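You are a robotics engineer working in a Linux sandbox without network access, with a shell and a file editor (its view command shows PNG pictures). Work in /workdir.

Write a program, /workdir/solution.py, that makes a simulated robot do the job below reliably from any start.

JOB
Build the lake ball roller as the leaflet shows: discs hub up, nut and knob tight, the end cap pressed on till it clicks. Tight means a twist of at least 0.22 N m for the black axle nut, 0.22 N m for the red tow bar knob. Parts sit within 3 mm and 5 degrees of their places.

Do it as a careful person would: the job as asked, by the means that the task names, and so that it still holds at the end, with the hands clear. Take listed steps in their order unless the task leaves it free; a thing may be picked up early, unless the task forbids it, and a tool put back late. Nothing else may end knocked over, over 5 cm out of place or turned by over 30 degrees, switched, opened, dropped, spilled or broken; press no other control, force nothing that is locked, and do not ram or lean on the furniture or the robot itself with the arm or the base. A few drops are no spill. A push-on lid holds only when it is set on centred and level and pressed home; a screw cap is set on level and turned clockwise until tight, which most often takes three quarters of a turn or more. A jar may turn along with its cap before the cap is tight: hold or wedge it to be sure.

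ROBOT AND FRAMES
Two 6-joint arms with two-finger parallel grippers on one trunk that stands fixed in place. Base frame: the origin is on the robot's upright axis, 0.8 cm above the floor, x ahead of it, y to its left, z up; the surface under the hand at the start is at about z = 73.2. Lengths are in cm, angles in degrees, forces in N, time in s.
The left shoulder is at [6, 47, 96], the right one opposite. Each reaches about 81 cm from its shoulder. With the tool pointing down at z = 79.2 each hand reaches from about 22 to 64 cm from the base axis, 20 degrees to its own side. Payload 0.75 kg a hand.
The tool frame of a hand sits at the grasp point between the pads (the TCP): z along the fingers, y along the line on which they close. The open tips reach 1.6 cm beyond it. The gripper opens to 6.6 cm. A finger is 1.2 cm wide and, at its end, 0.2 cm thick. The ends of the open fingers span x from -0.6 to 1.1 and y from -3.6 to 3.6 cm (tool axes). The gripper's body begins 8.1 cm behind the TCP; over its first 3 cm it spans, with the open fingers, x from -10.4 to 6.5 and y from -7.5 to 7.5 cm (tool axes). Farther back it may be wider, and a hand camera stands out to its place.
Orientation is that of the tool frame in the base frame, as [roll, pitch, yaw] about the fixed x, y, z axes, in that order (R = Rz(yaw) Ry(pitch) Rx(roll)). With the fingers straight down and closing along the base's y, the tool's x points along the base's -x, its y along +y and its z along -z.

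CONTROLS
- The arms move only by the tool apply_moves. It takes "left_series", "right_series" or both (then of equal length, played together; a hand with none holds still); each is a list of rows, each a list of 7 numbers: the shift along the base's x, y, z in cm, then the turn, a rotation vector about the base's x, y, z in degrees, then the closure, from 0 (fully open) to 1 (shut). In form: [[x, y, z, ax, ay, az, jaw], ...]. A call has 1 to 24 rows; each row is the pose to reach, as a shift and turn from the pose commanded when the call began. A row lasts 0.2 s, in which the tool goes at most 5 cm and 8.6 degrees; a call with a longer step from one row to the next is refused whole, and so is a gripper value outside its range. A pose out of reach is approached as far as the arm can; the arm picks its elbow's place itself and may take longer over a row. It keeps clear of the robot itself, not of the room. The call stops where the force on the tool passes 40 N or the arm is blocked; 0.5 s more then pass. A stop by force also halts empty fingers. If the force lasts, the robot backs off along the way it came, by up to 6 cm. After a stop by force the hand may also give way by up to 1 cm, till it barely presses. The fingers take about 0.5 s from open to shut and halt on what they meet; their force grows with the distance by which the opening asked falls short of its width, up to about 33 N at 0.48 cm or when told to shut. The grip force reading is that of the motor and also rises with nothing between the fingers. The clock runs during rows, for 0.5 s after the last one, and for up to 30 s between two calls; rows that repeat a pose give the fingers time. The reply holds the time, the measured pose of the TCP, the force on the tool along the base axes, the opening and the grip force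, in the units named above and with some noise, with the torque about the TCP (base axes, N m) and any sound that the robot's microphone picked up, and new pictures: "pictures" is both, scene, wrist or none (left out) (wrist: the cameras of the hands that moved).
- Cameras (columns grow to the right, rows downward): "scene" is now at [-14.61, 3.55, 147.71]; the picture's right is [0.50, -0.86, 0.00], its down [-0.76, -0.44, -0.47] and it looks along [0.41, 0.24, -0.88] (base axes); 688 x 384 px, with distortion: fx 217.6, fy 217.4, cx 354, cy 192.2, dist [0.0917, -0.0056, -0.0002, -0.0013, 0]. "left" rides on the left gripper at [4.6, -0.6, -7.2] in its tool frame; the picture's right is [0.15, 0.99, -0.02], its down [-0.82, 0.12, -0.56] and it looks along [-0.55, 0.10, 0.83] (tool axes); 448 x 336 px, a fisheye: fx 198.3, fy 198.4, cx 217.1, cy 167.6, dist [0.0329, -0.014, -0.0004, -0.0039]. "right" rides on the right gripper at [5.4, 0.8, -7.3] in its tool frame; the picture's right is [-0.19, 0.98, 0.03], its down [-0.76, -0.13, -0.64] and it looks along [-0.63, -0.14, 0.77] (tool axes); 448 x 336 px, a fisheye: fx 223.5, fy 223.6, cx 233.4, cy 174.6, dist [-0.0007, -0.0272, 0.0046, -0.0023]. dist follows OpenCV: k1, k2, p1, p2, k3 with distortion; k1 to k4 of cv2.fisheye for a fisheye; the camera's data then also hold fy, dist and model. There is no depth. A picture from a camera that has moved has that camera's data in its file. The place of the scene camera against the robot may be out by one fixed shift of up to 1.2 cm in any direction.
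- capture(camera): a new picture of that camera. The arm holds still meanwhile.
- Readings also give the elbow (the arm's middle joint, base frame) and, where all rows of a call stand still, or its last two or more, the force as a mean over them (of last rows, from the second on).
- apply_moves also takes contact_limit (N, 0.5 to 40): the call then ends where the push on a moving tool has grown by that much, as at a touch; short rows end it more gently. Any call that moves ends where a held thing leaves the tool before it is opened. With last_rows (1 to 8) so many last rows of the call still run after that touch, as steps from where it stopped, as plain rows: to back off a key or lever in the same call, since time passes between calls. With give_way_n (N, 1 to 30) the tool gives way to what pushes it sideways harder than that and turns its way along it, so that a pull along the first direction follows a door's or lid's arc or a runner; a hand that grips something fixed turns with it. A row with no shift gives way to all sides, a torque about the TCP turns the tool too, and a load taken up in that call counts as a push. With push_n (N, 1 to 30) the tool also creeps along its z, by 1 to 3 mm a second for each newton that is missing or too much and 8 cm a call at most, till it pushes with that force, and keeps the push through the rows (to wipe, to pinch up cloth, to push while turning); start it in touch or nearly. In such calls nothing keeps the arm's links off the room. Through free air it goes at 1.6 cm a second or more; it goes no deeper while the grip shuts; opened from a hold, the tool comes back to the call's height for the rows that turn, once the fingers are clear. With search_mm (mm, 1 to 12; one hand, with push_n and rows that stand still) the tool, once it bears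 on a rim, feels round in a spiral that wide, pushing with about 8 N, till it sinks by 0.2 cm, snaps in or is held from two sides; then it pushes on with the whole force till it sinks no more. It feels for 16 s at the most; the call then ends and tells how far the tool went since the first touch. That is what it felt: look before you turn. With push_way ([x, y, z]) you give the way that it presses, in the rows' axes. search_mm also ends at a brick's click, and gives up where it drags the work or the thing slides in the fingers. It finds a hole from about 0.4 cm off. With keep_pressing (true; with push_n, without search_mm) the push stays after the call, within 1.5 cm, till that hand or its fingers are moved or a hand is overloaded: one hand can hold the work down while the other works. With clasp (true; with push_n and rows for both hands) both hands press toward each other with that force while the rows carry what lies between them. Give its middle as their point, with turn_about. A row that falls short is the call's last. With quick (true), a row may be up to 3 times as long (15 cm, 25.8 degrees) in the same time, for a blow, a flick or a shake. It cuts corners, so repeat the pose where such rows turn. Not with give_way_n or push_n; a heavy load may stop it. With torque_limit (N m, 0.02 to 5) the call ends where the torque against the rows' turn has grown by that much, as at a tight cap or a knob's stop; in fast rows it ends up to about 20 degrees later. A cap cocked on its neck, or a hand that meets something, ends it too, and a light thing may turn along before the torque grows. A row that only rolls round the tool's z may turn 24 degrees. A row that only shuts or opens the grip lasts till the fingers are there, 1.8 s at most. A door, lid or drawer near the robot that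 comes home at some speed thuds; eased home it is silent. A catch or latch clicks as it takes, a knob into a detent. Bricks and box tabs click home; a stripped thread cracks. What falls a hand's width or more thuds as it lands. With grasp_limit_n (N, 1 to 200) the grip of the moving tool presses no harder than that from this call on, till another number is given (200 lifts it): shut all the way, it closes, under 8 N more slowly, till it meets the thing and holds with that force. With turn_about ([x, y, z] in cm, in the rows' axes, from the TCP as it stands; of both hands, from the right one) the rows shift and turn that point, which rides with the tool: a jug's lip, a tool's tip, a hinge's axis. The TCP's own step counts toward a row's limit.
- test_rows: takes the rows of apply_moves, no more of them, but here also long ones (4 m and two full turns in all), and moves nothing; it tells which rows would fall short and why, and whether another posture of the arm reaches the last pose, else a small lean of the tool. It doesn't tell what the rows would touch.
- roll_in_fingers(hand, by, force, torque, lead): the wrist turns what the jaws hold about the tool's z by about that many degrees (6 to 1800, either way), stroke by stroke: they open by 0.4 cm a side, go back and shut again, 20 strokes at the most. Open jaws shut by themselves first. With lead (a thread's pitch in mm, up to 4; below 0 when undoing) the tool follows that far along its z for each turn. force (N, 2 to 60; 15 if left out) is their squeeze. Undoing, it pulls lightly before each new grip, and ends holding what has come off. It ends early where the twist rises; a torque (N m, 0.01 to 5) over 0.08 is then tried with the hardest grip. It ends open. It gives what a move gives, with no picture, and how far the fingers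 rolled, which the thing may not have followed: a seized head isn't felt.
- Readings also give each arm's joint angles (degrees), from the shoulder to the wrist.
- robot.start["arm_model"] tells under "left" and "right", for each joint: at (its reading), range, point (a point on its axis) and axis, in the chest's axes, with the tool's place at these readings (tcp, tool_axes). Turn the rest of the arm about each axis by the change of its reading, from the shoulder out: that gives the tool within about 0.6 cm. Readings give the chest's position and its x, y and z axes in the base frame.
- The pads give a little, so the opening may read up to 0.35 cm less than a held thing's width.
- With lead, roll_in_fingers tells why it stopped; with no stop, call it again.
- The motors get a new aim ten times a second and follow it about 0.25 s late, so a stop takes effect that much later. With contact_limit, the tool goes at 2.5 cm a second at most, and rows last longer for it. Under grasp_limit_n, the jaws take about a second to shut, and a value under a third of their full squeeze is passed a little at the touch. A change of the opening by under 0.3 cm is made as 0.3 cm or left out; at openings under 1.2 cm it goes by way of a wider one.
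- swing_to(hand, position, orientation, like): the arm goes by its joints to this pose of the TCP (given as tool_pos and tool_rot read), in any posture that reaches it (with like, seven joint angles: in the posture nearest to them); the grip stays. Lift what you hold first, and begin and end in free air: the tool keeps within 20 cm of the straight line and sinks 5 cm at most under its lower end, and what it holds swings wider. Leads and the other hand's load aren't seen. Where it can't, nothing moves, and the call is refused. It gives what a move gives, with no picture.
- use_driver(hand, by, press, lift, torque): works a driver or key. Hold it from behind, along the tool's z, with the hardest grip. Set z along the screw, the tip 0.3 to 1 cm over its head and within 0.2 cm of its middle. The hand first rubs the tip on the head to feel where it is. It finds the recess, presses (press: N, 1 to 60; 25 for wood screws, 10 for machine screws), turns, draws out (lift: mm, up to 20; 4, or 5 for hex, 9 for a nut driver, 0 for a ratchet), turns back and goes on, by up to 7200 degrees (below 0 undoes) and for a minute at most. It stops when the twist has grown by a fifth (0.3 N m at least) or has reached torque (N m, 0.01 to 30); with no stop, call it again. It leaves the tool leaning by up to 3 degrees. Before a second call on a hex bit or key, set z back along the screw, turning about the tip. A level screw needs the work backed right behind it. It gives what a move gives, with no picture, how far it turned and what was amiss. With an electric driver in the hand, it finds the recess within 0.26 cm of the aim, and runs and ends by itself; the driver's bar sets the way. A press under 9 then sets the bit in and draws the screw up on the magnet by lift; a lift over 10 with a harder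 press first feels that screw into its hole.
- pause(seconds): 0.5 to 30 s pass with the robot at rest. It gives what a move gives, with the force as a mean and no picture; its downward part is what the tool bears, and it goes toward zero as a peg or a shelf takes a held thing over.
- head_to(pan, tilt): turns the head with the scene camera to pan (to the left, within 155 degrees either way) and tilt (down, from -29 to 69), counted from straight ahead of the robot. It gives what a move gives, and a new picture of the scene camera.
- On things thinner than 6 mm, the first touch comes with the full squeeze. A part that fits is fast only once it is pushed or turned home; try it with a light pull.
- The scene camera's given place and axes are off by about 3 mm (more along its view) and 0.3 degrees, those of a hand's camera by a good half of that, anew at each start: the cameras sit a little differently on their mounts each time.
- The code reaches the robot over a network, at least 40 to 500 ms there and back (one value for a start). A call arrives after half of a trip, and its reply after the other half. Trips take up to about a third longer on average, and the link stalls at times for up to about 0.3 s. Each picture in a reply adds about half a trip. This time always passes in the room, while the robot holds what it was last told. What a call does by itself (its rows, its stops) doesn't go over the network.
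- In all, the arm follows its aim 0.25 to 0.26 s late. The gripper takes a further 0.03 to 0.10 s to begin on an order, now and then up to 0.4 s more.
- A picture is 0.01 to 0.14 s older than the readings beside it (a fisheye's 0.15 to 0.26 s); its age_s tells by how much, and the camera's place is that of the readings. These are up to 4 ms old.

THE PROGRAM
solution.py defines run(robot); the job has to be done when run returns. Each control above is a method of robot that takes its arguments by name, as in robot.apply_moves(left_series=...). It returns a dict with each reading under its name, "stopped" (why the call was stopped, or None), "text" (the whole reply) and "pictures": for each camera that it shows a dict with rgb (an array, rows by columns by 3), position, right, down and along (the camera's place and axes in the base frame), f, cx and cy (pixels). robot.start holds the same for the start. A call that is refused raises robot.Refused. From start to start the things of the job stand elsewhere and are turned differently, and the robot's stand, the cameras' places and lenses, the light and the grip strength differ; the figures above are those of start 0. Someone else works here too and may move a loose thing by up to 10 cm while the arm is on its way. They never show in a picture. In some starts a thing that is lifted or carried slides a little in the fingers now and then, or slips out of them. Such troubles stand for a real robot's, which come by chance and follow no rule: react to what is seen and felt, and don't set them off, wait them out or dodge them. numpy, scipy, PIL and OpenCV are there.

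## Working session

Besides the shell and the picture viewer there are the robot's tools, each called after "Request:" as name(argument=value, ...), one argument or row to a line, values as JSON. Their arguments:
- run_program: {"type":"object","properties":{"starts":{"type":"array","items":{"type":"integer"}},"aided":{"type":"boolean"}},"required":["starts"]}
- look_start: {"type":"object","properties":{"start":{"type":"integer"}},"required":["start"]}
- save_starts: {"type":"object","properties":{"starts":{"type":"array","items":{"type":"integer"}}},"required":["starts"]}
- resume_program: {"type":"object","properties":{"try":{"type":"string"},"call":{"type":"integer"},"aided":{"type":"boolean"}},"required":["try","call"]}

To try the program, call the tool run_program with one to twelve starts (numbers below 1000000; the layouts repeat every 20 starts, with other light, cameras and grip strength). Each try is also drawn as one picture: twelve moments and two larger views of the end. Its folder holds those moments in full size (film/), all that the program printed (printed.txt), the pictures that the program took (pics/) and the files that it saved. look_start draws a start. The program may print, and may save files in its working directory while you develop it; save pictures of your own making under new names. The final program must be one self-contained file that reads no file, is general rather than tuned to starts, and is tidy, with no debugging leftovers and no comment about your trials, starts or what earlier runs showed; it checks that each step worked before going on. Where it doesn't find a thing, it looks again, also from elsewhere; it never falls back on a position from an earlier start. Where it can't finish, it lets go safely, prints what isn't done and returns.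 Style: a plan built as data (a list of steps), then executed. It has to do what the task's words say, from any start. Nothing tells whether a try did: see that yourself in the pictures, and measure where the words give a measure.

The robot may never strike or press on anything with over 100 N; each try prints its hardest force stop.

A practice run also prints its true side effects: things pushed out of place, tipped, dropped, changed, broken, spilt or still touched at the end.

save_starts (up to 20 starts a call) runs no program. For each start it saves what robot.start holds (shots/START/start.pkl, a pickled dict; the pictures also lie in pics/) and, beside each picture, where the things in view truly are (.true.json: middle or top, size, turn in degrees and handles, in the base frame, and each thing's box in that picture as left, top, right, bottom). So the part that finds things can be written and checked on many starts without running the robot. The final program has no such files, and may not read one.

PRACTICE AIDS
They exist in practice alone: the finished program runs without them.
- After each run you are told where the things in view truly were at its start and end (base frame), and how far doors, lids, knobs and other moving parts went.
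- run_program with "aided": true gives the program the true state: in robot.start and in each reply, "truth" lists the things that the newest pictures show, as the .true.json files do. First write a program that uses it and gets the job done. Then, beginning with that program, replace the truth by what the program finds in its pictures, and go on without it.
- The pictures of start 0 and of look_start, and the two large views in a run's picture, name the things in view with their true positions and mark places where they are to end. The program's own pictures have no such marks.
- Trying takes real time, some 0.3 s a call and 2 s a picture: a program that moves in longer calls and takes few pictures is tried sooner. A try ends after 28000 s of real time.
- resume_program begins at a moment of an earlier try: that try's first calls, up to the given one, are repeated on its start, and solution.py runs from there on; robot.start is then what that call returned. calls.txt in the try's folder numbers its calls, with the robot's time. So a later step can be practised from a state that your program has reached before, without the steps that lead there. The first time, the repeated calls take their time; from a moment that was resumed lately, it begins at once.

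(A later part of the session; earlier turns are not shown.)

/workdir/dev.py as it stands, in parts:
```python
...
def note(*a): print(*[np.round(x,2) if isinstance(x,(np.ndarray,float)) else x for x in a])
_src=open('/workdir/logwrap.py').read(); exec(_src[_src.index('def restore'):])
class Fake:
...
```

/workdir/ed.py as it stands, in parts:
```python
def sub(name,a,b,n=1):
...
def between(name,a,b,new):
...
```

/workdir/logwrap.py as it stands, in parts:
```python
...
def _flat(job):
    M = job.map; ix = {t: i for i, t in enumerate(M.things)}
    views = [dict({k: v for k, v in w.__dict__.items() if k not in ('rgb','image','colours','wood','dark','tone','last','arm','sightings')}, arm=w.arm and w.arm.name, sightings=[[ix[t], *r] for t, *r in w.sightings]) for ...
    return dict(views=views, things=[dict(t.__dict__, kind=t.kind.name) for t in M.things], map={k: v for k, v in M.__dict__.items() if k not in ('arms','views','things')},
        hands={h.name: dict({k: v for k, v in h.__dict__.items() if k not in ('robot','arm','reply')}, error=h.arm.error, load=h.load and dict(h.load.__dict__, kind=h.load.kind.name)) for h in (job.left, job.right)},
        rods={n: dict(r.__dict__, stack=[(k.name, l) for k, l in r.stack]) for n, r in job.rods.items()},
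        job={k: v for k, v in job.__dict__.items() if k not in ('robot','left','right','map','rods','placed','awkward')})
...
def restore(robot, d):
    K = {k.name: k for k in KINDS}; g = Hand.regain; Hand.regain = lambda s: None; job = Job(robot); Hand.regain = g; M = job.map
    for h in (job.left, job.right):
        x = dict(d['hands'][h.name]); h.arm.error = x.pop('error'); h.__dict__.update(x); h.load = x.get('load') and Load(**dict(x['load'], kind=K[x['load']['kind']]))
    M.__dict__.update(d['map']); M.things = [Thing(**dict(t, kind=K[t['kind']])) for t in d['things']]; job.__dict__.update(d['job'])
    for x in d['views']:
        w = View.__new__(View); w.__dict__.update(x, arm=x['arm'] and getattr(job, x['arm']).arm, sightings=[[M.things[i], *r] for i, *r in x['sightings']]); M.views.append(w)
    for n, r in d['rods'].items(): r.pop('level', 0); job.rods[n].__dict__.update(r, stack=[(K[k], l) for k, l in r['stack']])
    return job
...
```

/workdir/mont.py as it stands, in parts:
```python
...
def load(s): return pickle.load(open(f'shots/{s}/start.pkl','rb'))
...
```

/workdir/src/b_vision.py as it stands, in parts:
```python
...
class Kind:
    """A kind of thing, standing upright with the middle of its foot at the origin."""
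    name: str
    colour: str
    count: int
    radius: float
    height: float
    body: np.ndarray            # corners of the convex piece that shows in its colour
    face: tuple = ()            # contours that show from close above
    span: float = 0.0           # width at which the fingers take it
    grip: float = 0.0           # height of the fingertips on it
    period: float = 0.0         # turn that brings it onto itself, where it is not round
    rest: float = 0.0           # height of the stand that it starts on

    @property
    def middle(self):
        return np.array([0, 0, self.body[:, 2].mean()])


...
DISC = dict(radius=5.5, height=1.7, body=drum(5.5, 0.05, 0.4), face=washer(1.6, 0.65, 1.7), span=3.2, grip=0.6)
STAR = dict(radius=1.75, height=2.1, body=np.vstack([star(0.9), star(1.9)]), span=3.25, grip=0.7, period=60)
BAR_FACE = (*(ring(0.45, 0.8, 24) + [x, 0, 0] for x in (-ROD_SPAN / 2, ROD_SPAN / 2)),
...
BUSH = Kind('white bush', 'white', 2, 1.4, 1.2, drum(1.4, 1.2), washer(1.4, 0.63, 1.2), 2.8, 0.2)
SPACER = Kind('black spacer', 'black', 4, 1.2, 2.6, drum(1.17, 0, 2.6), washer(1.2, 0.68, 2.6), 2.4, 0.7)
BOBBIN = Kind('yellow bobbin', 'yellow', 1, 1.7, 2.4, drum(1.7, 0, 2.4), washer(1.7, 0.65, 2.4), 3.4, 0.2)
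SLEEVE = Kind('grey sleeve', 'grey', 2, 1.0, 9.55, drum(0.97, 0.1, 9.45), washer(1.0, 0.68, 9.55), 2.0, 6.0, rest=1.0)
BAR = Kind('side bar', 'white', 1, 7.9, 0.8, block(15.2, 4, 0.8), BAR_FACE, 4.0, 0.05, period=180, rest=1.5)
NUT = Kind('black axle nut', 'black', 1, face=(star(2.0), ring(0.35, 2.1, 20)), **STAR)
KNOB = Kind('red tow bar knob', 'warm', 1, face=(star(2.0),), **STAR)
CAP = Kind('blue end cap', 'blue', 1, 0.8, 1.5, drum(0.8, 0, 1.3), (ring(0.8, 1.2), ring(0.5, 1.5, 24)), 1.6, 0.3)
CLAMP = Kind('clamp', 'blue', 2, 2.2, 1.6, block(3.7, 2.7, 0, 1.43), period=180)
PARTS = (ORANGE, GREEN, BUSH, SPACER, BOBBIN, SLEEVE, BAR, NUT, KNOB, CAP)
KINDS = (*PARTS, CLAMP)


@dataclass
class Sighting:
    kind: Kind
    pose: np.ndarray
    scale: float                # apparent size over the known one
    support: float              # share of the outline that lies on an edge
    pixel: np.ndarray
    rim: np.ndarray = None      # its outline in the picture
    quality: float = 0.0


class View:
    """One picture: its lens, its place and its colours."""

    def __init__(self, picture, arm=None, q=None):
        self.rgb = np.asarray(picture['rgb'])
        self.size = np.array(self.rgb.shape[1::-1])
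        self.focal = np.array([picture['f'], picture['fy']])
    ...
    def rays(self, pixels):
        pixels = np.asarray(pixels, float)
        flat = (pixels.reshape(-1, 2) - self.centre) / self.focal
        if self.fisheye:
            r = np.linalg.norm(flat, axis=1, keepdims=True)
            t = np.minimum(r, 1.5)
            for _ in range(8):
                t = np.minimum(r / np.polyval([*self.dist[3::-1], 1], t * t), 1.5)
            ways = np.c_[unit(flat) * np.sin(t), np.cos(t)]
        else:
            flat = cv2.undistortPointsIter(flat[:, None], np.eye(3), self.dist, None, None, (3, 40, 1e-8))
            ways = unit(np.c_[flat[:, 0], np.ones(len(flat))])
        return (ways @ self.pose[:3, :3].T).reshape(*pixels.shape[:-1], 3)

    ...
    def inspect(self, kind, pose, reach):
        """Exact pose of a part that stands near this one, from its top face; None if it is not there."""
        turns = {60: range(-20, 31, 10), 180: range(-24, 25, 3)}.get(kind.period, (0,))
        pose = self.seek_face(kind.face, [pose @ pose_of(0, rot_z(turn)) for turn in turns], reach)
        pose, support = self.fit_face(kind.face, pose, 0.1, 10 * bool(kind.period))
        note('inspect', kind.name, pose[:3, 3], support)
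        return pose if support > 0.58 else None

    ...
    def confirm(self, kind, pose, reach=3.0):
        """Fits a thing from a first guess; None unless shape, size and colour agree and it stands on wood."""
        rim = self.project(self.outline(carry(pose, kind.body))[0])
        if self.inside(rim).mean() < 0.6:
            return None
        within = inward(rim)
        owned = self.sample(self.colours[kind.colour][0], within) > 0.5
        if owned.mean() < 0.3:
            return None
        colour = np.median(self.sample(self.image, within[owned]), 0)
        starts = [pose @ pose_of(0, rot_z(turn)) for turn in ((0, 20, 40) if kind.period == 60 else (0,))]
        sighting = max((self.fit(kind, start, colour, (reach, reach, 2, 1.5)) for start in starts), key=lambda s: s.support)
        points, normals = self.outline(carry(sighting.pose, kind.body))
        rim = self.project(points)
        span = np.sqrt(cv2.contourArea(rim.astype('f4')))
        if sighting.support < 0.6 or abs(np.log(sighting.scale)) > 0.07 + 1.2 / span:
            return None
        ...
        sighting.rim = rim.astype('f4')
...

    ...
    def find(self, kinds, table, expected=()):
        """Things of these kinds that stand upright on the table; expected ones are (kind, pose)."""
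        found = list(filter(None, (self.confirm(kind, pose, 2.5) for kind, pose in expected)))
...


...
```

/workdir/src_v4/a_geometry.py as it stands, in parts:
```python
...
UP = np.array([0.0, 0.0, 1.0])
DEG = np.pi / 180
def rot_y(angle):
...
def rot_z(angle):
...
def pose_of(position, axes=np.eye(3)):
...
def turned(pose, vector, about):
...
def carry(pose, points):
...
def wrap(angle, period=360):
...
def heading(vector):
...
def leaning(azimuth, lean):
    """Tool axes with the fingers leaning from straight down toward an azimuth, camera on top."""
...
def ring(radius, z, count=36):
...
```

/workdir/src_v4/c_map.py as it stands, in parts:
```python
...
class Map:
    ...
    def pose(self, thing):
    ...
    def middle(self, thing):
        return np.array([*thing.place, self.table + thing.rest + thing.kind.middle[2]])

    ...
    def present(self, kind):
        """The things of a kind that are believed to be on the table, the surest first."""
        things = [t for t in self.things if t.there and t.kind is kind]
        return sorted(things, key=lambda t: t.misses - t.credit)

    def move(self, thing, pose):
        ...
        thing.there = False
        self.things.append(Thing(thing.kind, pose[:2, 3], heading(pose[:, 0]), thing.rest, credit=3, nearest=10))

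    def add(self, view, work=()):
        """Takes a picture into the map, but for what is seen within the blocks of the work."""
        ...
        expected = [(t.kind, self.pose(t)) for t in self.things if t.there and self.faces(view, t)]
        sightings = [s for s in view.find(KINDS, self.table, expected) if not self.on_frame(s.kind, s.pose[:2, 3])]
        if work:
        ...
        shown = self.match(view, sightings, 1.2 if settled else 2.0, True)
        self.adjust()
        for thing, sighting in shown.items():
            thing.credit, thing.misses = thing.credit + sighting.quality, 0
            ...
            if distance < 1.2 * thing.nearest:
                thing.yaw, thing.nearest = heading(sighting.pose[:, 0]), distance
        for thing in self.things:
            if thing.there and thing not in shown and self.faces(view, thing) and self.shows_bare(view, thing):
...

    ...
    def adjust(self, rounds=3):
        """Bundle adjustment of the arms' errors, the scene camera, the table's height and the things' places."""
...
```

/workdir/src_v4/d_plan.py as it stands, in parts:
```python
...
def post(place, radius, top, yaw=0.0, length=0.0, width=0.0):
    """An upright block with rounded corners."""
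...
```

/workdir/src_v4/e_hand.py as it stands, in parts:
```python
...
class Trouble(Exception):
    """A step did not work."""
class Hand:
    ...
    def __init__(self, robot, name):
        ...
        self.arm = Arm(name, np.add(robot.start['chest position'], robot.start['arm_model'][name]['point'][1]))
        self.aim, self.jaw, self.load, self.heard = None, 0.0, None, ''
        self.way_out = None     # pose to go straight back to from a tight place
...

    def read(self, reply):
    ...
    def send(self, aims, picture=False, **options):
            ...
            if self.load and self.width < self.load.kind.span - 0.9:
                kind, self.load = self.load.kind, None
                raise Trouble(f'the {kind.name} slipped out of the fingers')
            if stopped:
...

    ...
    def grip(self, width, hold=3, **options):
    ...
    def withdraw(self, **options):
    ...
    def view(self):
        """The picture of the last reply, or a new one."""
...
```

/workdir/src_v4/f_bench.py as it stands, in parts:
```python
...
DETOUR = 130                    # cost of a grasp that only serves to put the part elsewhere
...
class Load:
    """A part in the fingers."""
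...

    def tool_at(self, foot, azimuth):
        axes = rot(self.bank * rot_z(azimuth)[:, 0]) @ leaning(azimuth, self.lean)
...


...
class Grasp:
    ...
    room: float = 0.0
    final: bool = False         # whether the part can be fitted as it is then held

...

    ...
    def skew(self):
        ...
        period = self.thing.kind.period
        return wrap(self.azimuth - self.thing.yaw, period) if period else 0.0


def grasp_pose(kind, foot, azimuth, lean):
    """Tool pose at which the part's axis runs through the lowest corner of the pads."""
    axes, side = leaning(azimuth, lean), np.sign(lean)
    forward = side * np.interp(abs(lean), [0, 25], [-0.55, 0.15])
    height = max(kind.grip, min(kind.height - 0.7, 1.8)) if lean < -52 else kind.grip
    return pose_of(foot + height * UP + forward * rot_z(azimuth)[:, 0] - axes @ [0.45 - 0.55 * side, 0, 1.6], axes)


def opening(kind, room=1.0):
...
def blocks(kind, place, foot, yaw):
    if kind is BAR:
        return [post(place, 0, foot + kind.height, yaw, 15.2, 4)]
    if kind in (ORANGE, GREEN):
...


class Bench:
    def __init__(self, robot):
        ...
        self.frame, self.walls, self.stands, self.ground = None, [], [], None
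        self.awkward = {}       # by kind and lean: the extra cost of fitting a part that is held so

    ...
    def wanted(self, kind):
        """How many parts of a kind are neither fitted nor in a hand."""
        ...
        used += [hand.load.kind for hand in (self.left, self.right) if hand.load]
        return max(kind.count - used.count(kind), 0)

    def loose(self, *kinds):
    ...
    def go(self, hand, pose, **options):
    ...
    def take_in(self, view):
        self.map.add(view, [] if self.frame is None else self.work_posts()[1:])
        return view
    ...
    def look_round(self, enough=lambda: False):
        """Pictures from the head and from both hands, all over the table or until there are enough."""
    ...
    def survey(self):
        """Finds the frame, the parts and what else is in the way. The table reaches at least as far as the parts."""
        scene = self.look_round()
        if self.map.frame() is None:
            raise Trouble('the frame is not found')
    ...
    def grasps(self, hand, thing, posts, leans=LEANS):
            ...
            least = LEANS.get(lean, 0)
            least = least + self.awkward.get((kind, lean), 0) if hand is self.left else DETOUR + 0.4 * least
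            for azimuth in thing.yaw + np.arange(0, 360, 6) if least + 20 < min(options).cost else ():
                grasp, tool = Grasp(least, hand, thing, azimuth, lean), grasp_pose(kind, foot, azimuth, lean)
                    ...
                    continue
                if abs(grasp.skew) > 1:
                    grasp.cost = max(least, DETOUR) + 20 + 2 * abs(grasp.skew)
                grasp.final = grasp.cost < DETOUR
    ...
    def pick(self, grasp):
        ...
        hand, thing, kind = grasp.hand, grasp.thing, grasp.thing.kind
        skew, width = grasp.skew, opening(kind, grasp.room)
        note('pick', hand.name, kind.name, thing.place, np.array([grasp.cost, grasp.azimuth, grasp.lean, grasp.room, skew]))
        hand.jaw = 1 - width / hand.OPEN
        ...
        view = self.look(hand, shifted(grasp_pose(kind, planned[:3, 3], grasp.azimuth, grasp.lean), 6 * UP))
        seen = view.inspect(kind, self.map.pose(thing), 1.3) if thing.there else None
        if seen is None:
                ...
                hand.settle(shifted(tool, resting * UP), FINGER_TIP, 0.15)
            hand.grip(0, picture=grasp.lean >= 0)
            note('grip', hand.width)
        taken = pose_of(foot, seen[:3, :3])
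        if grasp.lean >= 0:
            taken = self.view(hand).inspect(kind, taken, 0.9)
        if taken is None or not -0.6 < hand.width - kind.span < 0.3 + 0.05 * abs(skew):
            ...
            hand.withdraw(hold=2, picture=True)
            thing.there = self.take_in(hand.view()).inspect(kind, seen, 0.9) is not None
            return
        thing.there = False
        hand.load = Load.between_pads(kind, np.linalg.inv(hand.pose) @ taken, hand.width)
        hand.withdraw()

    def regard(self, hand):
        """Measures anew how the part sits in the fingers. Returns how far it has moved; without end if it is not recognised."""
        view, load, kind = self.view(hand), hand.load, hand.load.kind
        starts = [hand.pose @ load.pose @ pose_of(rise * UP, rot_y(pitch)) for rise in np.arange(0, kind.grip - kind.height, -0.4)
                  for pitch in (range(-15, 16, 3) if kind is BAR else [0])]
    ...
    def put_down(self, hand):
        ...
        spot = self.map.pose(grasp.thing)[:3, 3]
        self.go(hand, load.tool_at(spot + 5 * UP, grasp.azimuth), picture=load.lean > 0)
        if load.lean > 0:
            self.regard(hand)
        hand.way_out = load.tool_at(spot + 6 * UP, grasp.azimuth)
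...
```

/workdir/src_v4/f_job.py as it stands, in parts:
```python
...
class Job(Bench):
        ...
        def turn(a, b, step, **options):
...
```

View /workdir/view/a.png

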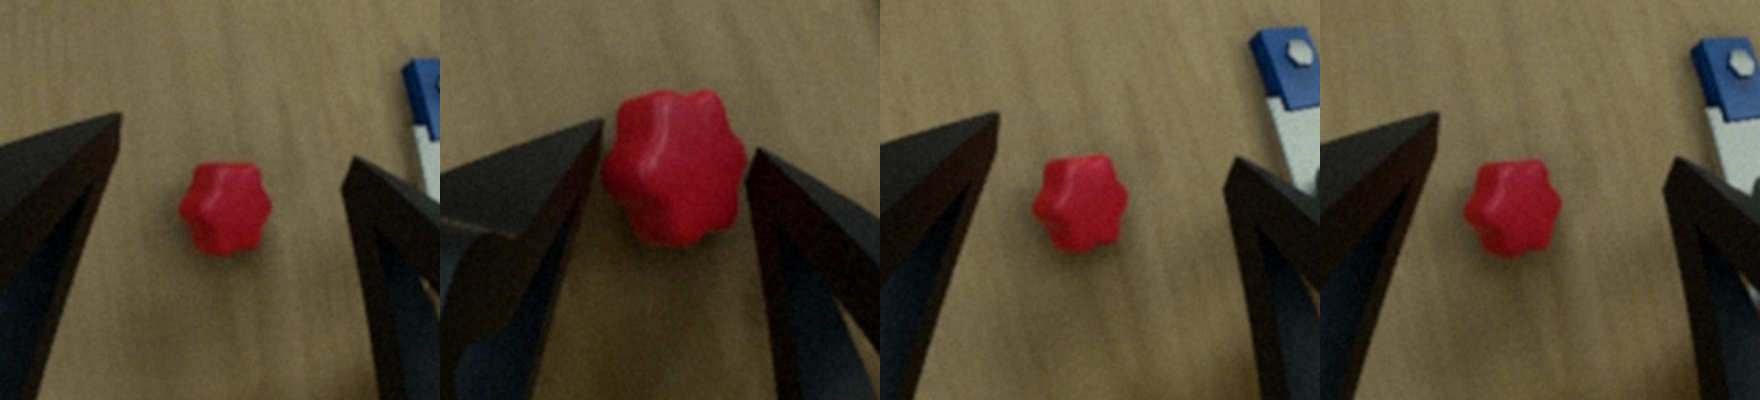

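```bash
cd /workdir && export OMP_NUM_THREADS=1 && cat > tmp_a.py <<'EOF'
from ed import *
sub('b_vision.py','''    """A kind of thing, standing upright with the middle of its foot at the origin."""''','''    """A kind of thing as it stands or lies, with the middle of its foot at the origin."""''')
sub('b_vision.py','''    rest: float = 0.0           # height of the stand that it starts on
''','''    rest: float = 0.0           # height of the stand that it starts on
    pivot: float = 1.2          # height at which it is held to be tipped
    tilt: float = 0.0           # how far it has fallen over, toward its x
    rises_to: 'Kind' = None     # how it is after it has been tipped back once
    ends_alike: bool = True
''')
sub('b_vision.py',"span=3.25, grip=0.7, period=60)","span=3.25, grip=0.7, period=60,\n            pivot=1.4, ends_alike=False)")
sub('b_vision.py',"2.0, 6.0, rest=1.0)","2.0, 6.0,\n              rest=1.0, pivot=4.78)")
sub('b_vision.py',"ring(0.5, 1.5, 24)), 1.6, 0.3)","ring(0.5, 1.5, 24)), 1.6, 0.3,\n           pivot=1.0, ends_alike=False)")
sub('b_vision.py','''KINDS = (*PARTS, CLAMP)
''','''KINDS = (*PARTS, CLAMP)


def fallen(kind, tilts, hidden=()):
    """The ways in which a part may lie after a fall; then its hidden corners show too."""
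    ways, lobed = {0: kind}, bool(kind.period)
    for tilt in tilts:
        body = (np.vstack([kind.body, *hidden]) - kind.pivot * UP) @ (rot_y(tilt) @ rot_z(90)).T
        pivot = -body[:, 2].min() - 0.2 * lobed * (tilt == 90)
        ways[tilt] = replace(kind, body=body + pivot * UP, face=(), radius=np.hypot(*body[:, :2].T).max(),
                             height=body[:, 2].max() + pivot, span=kind.span + 0.3 * lobed, grip=max(pivot - 0.55, 0.2),
                             period=kind.period if tilt == 180 else 180, rest=0, pivot=pivot, tilt=tilt,
                             rises_to=ways[max(tilt - 90, 0)], ends_alike=kind.ends_alike or tilt == 180)
    return list(ways.values())[1:]


FALLEN = (*fallen(SPACER, [90]), *fallen(BOBBIN, [90]), *fallen(SLEEVE, [90]), *fallen(BUSH, [90], [ring(1.4, 0)]),
          *fallen(NUT, [50, 90, 180], [ring(0.85, 0)]), *fallen(KNOB, [50, 90, 180], [ring(0.85, 0)]),
          *fallen(CAP, [90, 180], [ring(0.5, 1.5)]))
''')
sub('b_vision.py','''        turns = {60: range(-20, 31, 10)''','''        if kind.tilt:
            sighting = self.confirm(kind, pose, 4.0)
            return sighting and sighting.pose
        turns = {60: range(-20, 31, 10)''')
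sub('b_vision.py','''        starts = [pose @ pose_of(0, rot_z(turn)) for turn in ((0, 20, 40) if kind.period == 60 else (0,))]
''','''        turns = (0, 20, 40) if kind.period == 60 else (0,)
        if 0 < kind.tilt < 180 and kind.radius < 3:
            turns = range(0, 180 if kind.ends_alike else 360, 30)
        starts = [turned(pose, turn * UP, carry(pose, kind.middle)) for turn in turns]
''')
sub('b_vision.py',"return np.array([0, 0, self.body[:, 2].mean()])","return (self.body.min(0) + self.body.max(0)) / 2")
sub('b_vision.py',"Things of these kinds that stand upright on the table;","Things of these kinds that are on the table;")
sub('c_map.py',"        return np.array([*thing.place, self.table + thing.rest + thing.kind.middle[2]])","        return carry(self.pose(thing), thing.kind.middle)")
sub('c_map.py',"if t.there and t.kind is kind]","if t.there and t.kind.name == kind.name]")
sub('c_map.py',"that are believed to be on the table, the surest first","that are believed to be on the table, fallen or not, the surest first")
sub('c_map.py',"    def add(self, view, work=()):","    def add(self, view, kinds, work):")
sub('c_map.py',"view.find(KINDS, self.table, expected)","view.find(kinds, self.table, expected)")
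sub('c_map.py','''        self.adjust()
        for thing, sighting in shown.items():''','''        for thing, sighting in shown.items():''')
sub('c_map.py','''                thing.yaw, thing.nearest = heading(sighting.pose[:, 0]), distance
''','''                thing.kind, thing.yaw, thing.nearest = sighting.kind, heading(sighting.pose[:, 0]), distance
        self.adjust()
''')
sub('c_map.py',"credit=3, nearest=10)","credit=3, nearest=16)")
sub('e_hand.py',"                kind, self.load = self.load.kind, None\n                raise Trouble(f'the {kind.name} slipped","                self.lost, self.load = self.load.kind, None\n                raise Trouble(f'the {self.lost.name} slipped")
sub('e_hand.py',"self.aim, self.jaw, self.load, self.heard = None, 0.0, None, ''","self.aim, self.jaw, self.load, self.lost, self.heard = None, 0.0, None, None, ''")
sub('f_bench.py','''    def tool_at(self, foot, azimuth):''','''    def tipped(self, turn):
        """A fallen part as it will be when the hand's lean has changed by this turn."""
        kind, axes = self.kind.rises_to, leaning(0, self.lean + turn).T @ rot_z(180 * (turn < 0))
        return Load(kind, pose_of(carry(self.pose, self.kind.pivot * UP) - kind.pivot * axes[:, 2], axes), self.width)

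    def tool_at(self, foot, azimuth):''')
sub('f_bench.py',"# whether the part can be fitted as it is then held","# whether the part can be fitted, or a fallen one raised, as it is then held")
sub('f_bench.py','''if period else 0.0
''','''if period else 0.0

    @property
    def tipping(self):
        """The change of lean that raises a fallen part; 0 if the table leaves no room for it."""
        kind = self.thing.kind
        senses = (1, -1) if kind.ends_alike else [np.sign(np.cos((self.azimuth - self.thing.yaw) * DEG))]
        turns = [sense * min(kind.tilt, 90) for sense in senses]
        return next((turn for turn in turns if -50 <= self.lean + turn <= 41 and abs(self.skew) < 1), 0)
''')
sub('f_bench.py','''    if kind is BAR:
        return [post(place, 0, foot + kind.height, yaw, 15.2, 4)]''','''    if kind.period == 180:
        return [post(place, 0, foot + kind.height, yaw, *2 * abs(kind.body[:, :2]).max(0))]''')
sub('f_bench.py',"        self.awkward = {} ","        self.upset = set()      # names of the parts that may have fallen over\n        self.awkward = {} ")
sub('f_bench.py','''        return max(kind.count - used.count(kind), 0)''','''        return max(kind.count - sum(part.name == kind.name for part in used), 0)''')
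sub('f_bench.py','''        self.map.add(view, [] if''','''        kinds = [kind for kind in KINDS + FALLEN if kind.name in self.upset or self.wanted(kind) and not kind.tilt]
        self.map.add(view, kinds, [] if''')
sub('f_bench.py','''            least = least + self.awkward.get((kind, lean), 0) if hand is self.left else DETOUR + 0.4 * least
''','''            if kind.tilt or hand is self.right:
                least = 0.4 * least + DETOUR * (not kind.tilt)
            else:
                least += self.awkward.get((kind, lean), 0)
''')
sub('f_bench.py',"                if abs(grasp.skew) > 1:\n","                if abs(grasp.skew) > 1 or kind.tilt and not grasp.tipping:\n")
between('f_bench.py',"        seen = view.inspect(kind, self.map.pose(thing), 1.3)","        twist = ",'''        if thing.there and (thing.kind is not kind or kind.tilt and grasp.tipping != tipping and not kind.ends_alike
                            and abs(wrap(thing.yaw - heading(planned[:, 0]))) > 90):
            return
        seen = view.inspect(kind, self.map.pose(thing), 1.3) if thing.there else None
        if seen is None and thing.there and thing.rest:
            thing.rest = 0
            seen = view.inspect(kind, self.map.pose(thing), 1.8)
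        if seen is None:
            thing.there = False
            self.upset.add(kind.name)
            self.take_in(hand.view())
            return
''')
sub('f_bench.py','''        if thing.there and (thing.kind is not kind or kind.tilt and grasp.tipping != tipping and not kind.ends_alike
                            and abs(wrap(thing.yaw - heading(planned[:, 0]))) > 90):
''','''        if thing.kind is not kind or kind.tilt and not kind.ends_alike and abs(wrap(thing.yaw - heading(planned[:, 0]))) > 90:
''')
sub('f_bench.py',"        skew, width = grasp.skew, opening(kind, grasp.room)\n","        skew, tipping, width = grasp.skew, grasp.tipping, opening(kind, grasp.room)\n        in_sight = grasp.lean >= 0 and not kind.tilt\n")
sub('f_bench.py',"grasp.lean, grasp.room, skew]))","grasp.lean, grasp.room, skew, kind.tilt, tipping]))")
sub('f_bench.py',"hand.grip(0, picture=grasp.lean >= 0)","hand.grip(0, picture=in_sight)")
sub('f_bench.py',"        if grasp.lean >= 0:\n","        if in_sight:\n")
sub('f_bench.py','''            thing.there = self.take_in(hand.view()).inspect(kind, seen, 0.9) is not None
''','''            self.upset.add(kind.name)
            thing.there = self.take_in(hand.view()).inspect(thing.kind, self.map.pose(thing), 1.3) is not None
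''')
sub('f_bench.py','''@ taken, hand.width)
''','''@ taken, hand.width)
        if tipping:
            hand.load = hand.load.tipped(tipping)
''')
sub('f_bench.py','''        self.go(hand, load.tool_at(spot + 5 * UP, grasp.azimuth), picture=load.lean > 0)
        if load.lean > 0:
''','''        in_sight = load.lean > 0 and not load.kind.tilt
        self.go(hand, load.tool_at(spot + 5 * UP, grasp.azimuth), picture=in_sight)
        if in_sight:
''')
sub('f_bench.py','''        for _ in range(8):
            if not self.loose(kind):
''','''        for _ in range(10):
            if not self.loose(kind):
                self.upset.add(kind.name)
''')
sub('f_job.py','''            hand.withdraw()
            if hand.load:
''','''            hand.withdraw()
            if hand.lost:
                self.upset.add(hand.lost.name)
                hand.lost = None
            if hand.load:
''')
sub('f_job.py',"        self.look_round()\n        if sum(","        self.upset.add(kind.name)\n        self.look_round()\n        if sum(")
EOF
python3 tmp_a.py; python3 - <<'EOF'
s=open('logwrap.py').read()
s=s.replace("kind=t.kind.name)","kind=t.kind.name + (str(t.kind.tilt) if t.kind.tilt else ''))").replace("K = {k.name: k for k in KINDS};","K = {k.name + (str(k.tilt) if k.tilt else ''): k for k in KINDS + FALLEN};")
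open('logwrap.py','w').write(s)
from dev import *
for k in FALLEN: print(k.name,k.tilt,np.array([k.radius,k.height,k.span,k.grip,k.pivot]),k.middle,k.period,k.rises_to.tilt,k.ends_alike)
EOF
grep '=====' runs/025_start71/notes.txt | head -3; grep '=====' runs/025_start82/notes.txt | sed -n '9,12p'
```

```text
black spacer 90 [1.82 2.34 2.4  0.62 1.17] [0.1  0.   1.17] 180 0.0 True
yellow bobbin 90 [2.08 3.4  3.4  1.15 1.7 ] [0.  0.  1.7] 180 0.0 True
grey sleeve 90 [4.78 1.94 2.   0.42 0.97] [-0.01  0.    0.97] 180 0.0 True
white bush 90 [1.84 2.8  2.8  0.85 1.4 ] [-0.6  0.   1.4] 180 0.0 True
black axle nut 50 [1.79 3.32 3.55 1.11 1.66] [-0.06  0.    1.66] 180 0.0 False
black axle nut 90 [1.64 3.3  3.55 1.   1.55] [-0.45  0.    1.55] 180 0.0 False
black axle nut 180 [1.75 1.9  3.55 0.2  0.5 ] [0.   0.   0.95] 60 90 True
red tow bar knob 50 [1.79 3.32 3.55 1.11 1.66] [-0.06  0.    1.66] 180 0.0 False
red tow bar knob 90 [1.64 3.3  3.55 1.   1.55] [-0.45  0.    1.55] 180 0.0 False
red tow bar knob 180 [1.75 1.9  3.55 0.2  0.5 ] [0.   0.   0.95] 60 90 True
blue end cap 90 [1.28 1.6  1.6  0.25 0.8 ] [-0.25  0.    0.8 ] 180 0.0 False
blue end cap 180 [0.8 1.5 1.6 0.2 0.5] [-0.    0.    0.75] 0.0 90 True
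2 ===== survey
23 ===== make room
23 ===== thread white bush (axle)
148 ===== thread black spacer (axle)
165 ===== thread green disc (axle)
180 ===== thread black spacer (axle)
212 ===== thread orange disc (axle)
```

```bash
cd /workdir && ls && wc -l src/*.py && cat build.sh && cat mkres.py && cat logwrap.py
```

```text
build.sh
calib0.py
calib1.py
col.pkl
dev.py
ed.py
exp.py
exp_w.py
explib.py
explib2.py
geo.py
kin.py
lagfit.py
logwrap.py
lv.py
mkres.py
mont.py
nt.sh
pics
pnp.py
runs
shots
solution.py
src
src_v1
src_v2
src_v3
src_v4
st.py
start0
t1.py
t_app.py
t_bar.py
t_check.py
t_col.py
t_drift.py
t_face.py
t_far.py
t_far2.py
t_fp.py
t_grip.py
t_hard.py
t_map.py
t_nut.py
t_plan.py
t_reach.py
t_rod.py
t_route.py
t_seat.py
t_shape.py
t_sl.py
t_slide.py
t_slip.py
t_st.py
t_tip.py
t_tip2.py
t_wall.py
tmp_a.py
tmp_b.py
tmp_c.py
view
  162 src/a_geometry.py
  405 src/b_vision.py
  177 src/c_map.py
  139 src/d_plan.py
  205 src/e_hand.py
  471 src/f_bench.py
  336 src/f_job.py
   33 src/g_plan.py
 1928 total
cat /workdir/src/[a-g]_*.py /workdir/logwrap.py > /workdir/solution.py
# usage: mkres.py RUN START CALL [done] [extra.py]  -> solution.py that resumes from that checkpoint
import sys,base64,glob,zlib
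run,st,call=map(int,sys.argv[1:4]); done=sys.argv[4] if len(sys.argv)>4 else '-'
src=''.join(open(f).read() for f in sorted(glob.glob('/workdir/src/[a-g]_*.py')))
b=base64.b64encode(zlib.compress(open(f'/workdir/runs/{run:03d}_start{st}/state_{call:03d}.pkl','rb').read())).decode()
src+=f'''
def after(job): job.carry_out(PLAN)
{open(sys.argv[5]).read() if len(sys.argv)>5 else ''}
def run(robot):
    import base64, zlib
    job = restore(robot, _pk.loads(zlib.decompress(base64.b64decode('{b}'))))
    {'pass' if done=='-' else 'job.done = '+done}
    after(job)
'''
open('/workdir/solution.py','w').write(src+open('/workdir/logwrap.py').read())

# ---- DEV ONLY ----
import pickle as _pk, traceback as _tb
LOG = []
class _Spy:
    def __init__(s, robot):
        s._r = robot; s.start = robot.start; s.Refused = robot.Refused; s.tag = ''
        LOG.append(dict(name='start', k={}, r=robot.start, tag=''))
    def __getattr__(s, name):
        f = getattr(s._r, name)
        def g(**k):
            r = f(**k); LOG.append(dict(name=name, k=k, r=r, tag=s.tag)); return r
        return g
NOTES = []
def note(*a):
    NOTES.append((len(LOG) - 1, ' '.join(np.array2string(x, precision=2, suppress_small=True) if isinstance(x, np.ndarray) else ('%.2f' % x if isinstance(x, float) else str(x)) for x in a)))
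_run = run
def run(robot):
    try: _run(_Spy(robot))
    except Exception: note(_tb.format_exc()); print(_tb.format_exc()[-300:])
    finally:
        [_pk.dump(LOG[i:i + 120], open('log%02d.pkl' % (i // 120), 'wb')) for i in range(0, len(LOG), 120)]; open('notes.txt', 'w').write('\n'.join('%d %s' % n for n in NOTES) + '\n')
def _flat(job):
    M = job.map; ix = {t: i for i, t in enumerate(M.things)}
    views = [dict({k: v for k, v in w.__dict__.items() if k not in ('rgb','image','colours','wood','dark','tone','last','arm','sightings')}, arm=w.arm and w.arm.name, sightings=[[ix[t], *r] for t, *r in w.sightings]) for w in M.views]
    return dict(views=views, things=[dict(t.__dict__, kind=t.kind.name + (str(t.kind.tilt) if t.kind.tilt else '')) for t in M.things], map={k: v for k, v in M.__dict__.items() if k not in ('arms','views','things')},
        hands={h.name: dict({k: v for k, v in h.__dict__.items() if k not in ('robot','arm','reply')}, error=h.arm.error, load=h.load and dict(h.load.__dict__, kind=h.load.kind.name)) for h in (job.left, job.right)},
        rods={n: dict(r.__dict__, stack=[(k.name, l) for k, l in r.stack]) for n, r in job.rods.items()},
        job={k: v for k, v in job.__dict__.items() if k not in ('robot','left','right','map','rods','placed','awkward')})
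def checkpoint(job, tag):
    job.robot.tag = tag; note('=====', tag)
    try: _pk.dump(_flat(job), open('state_%03d.pkl' % (len(LOG) - 1), 'wb'))
    except Exception as e: note('no checkpoint', e)
def restore(robot, d):
    K = {k.name + (str(k.tilt) if k.tilt else ''): k for k in KINDS + FALLEN}; g = Hand.regain; Hand.regain = lambda s: None; job = Job(robot); Hand.regain = g; M = job.map
    for h in (job.left, job.right):
        x = dict(d['hands'][h.name]); h.arm.error = x.pop('error'); h.__dict__.update(x); h.load = x.get('load') and Load(**dict(x['load'], kind=K[x['load']['kind']]))
    M.__dict__.update(d['map']); M.things = [Thing(**dict(t, kind=K[t['kind']])) for t in d['things']]; job.__dict__.update(d['job'])
    for x in d['views']:
        w = View.__new__(View); w.__dict__.update(x, arm=x['arm'] and getattr(job, x['arm']).arm, sightings=[[M.things[i], *r] for i, *r in x['sightings']]); M.views.append(w)
    for n, r in d['rods'].items(): r.pop('level', 0); job.rods[n].__dict__.update(r, stack=[(K[k], l) for k, l in r['stack']])
    return job
def tr(hand, name):
    t = [t for t in hand.reply.get('truth', []) if name in t['name']]
    return t and (t[0]['centre'], t[0]['yaw'], t[0]['tilt'], {k: v for k, v in t[0].items() if k not in ('name', 'centre', 'yaw', 'tilt', 'size', 'foot_top_z')} or '')
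def extra(hand): return [l for l in hand.reply['text'].split('\n') if not l.startswith(('left_', 'right_', 'chest', 'head', 'time', 'left joints'))]
def ft(hand): return np.r_[hand.reply['left_force'], hand.reply['left_moment']]
```

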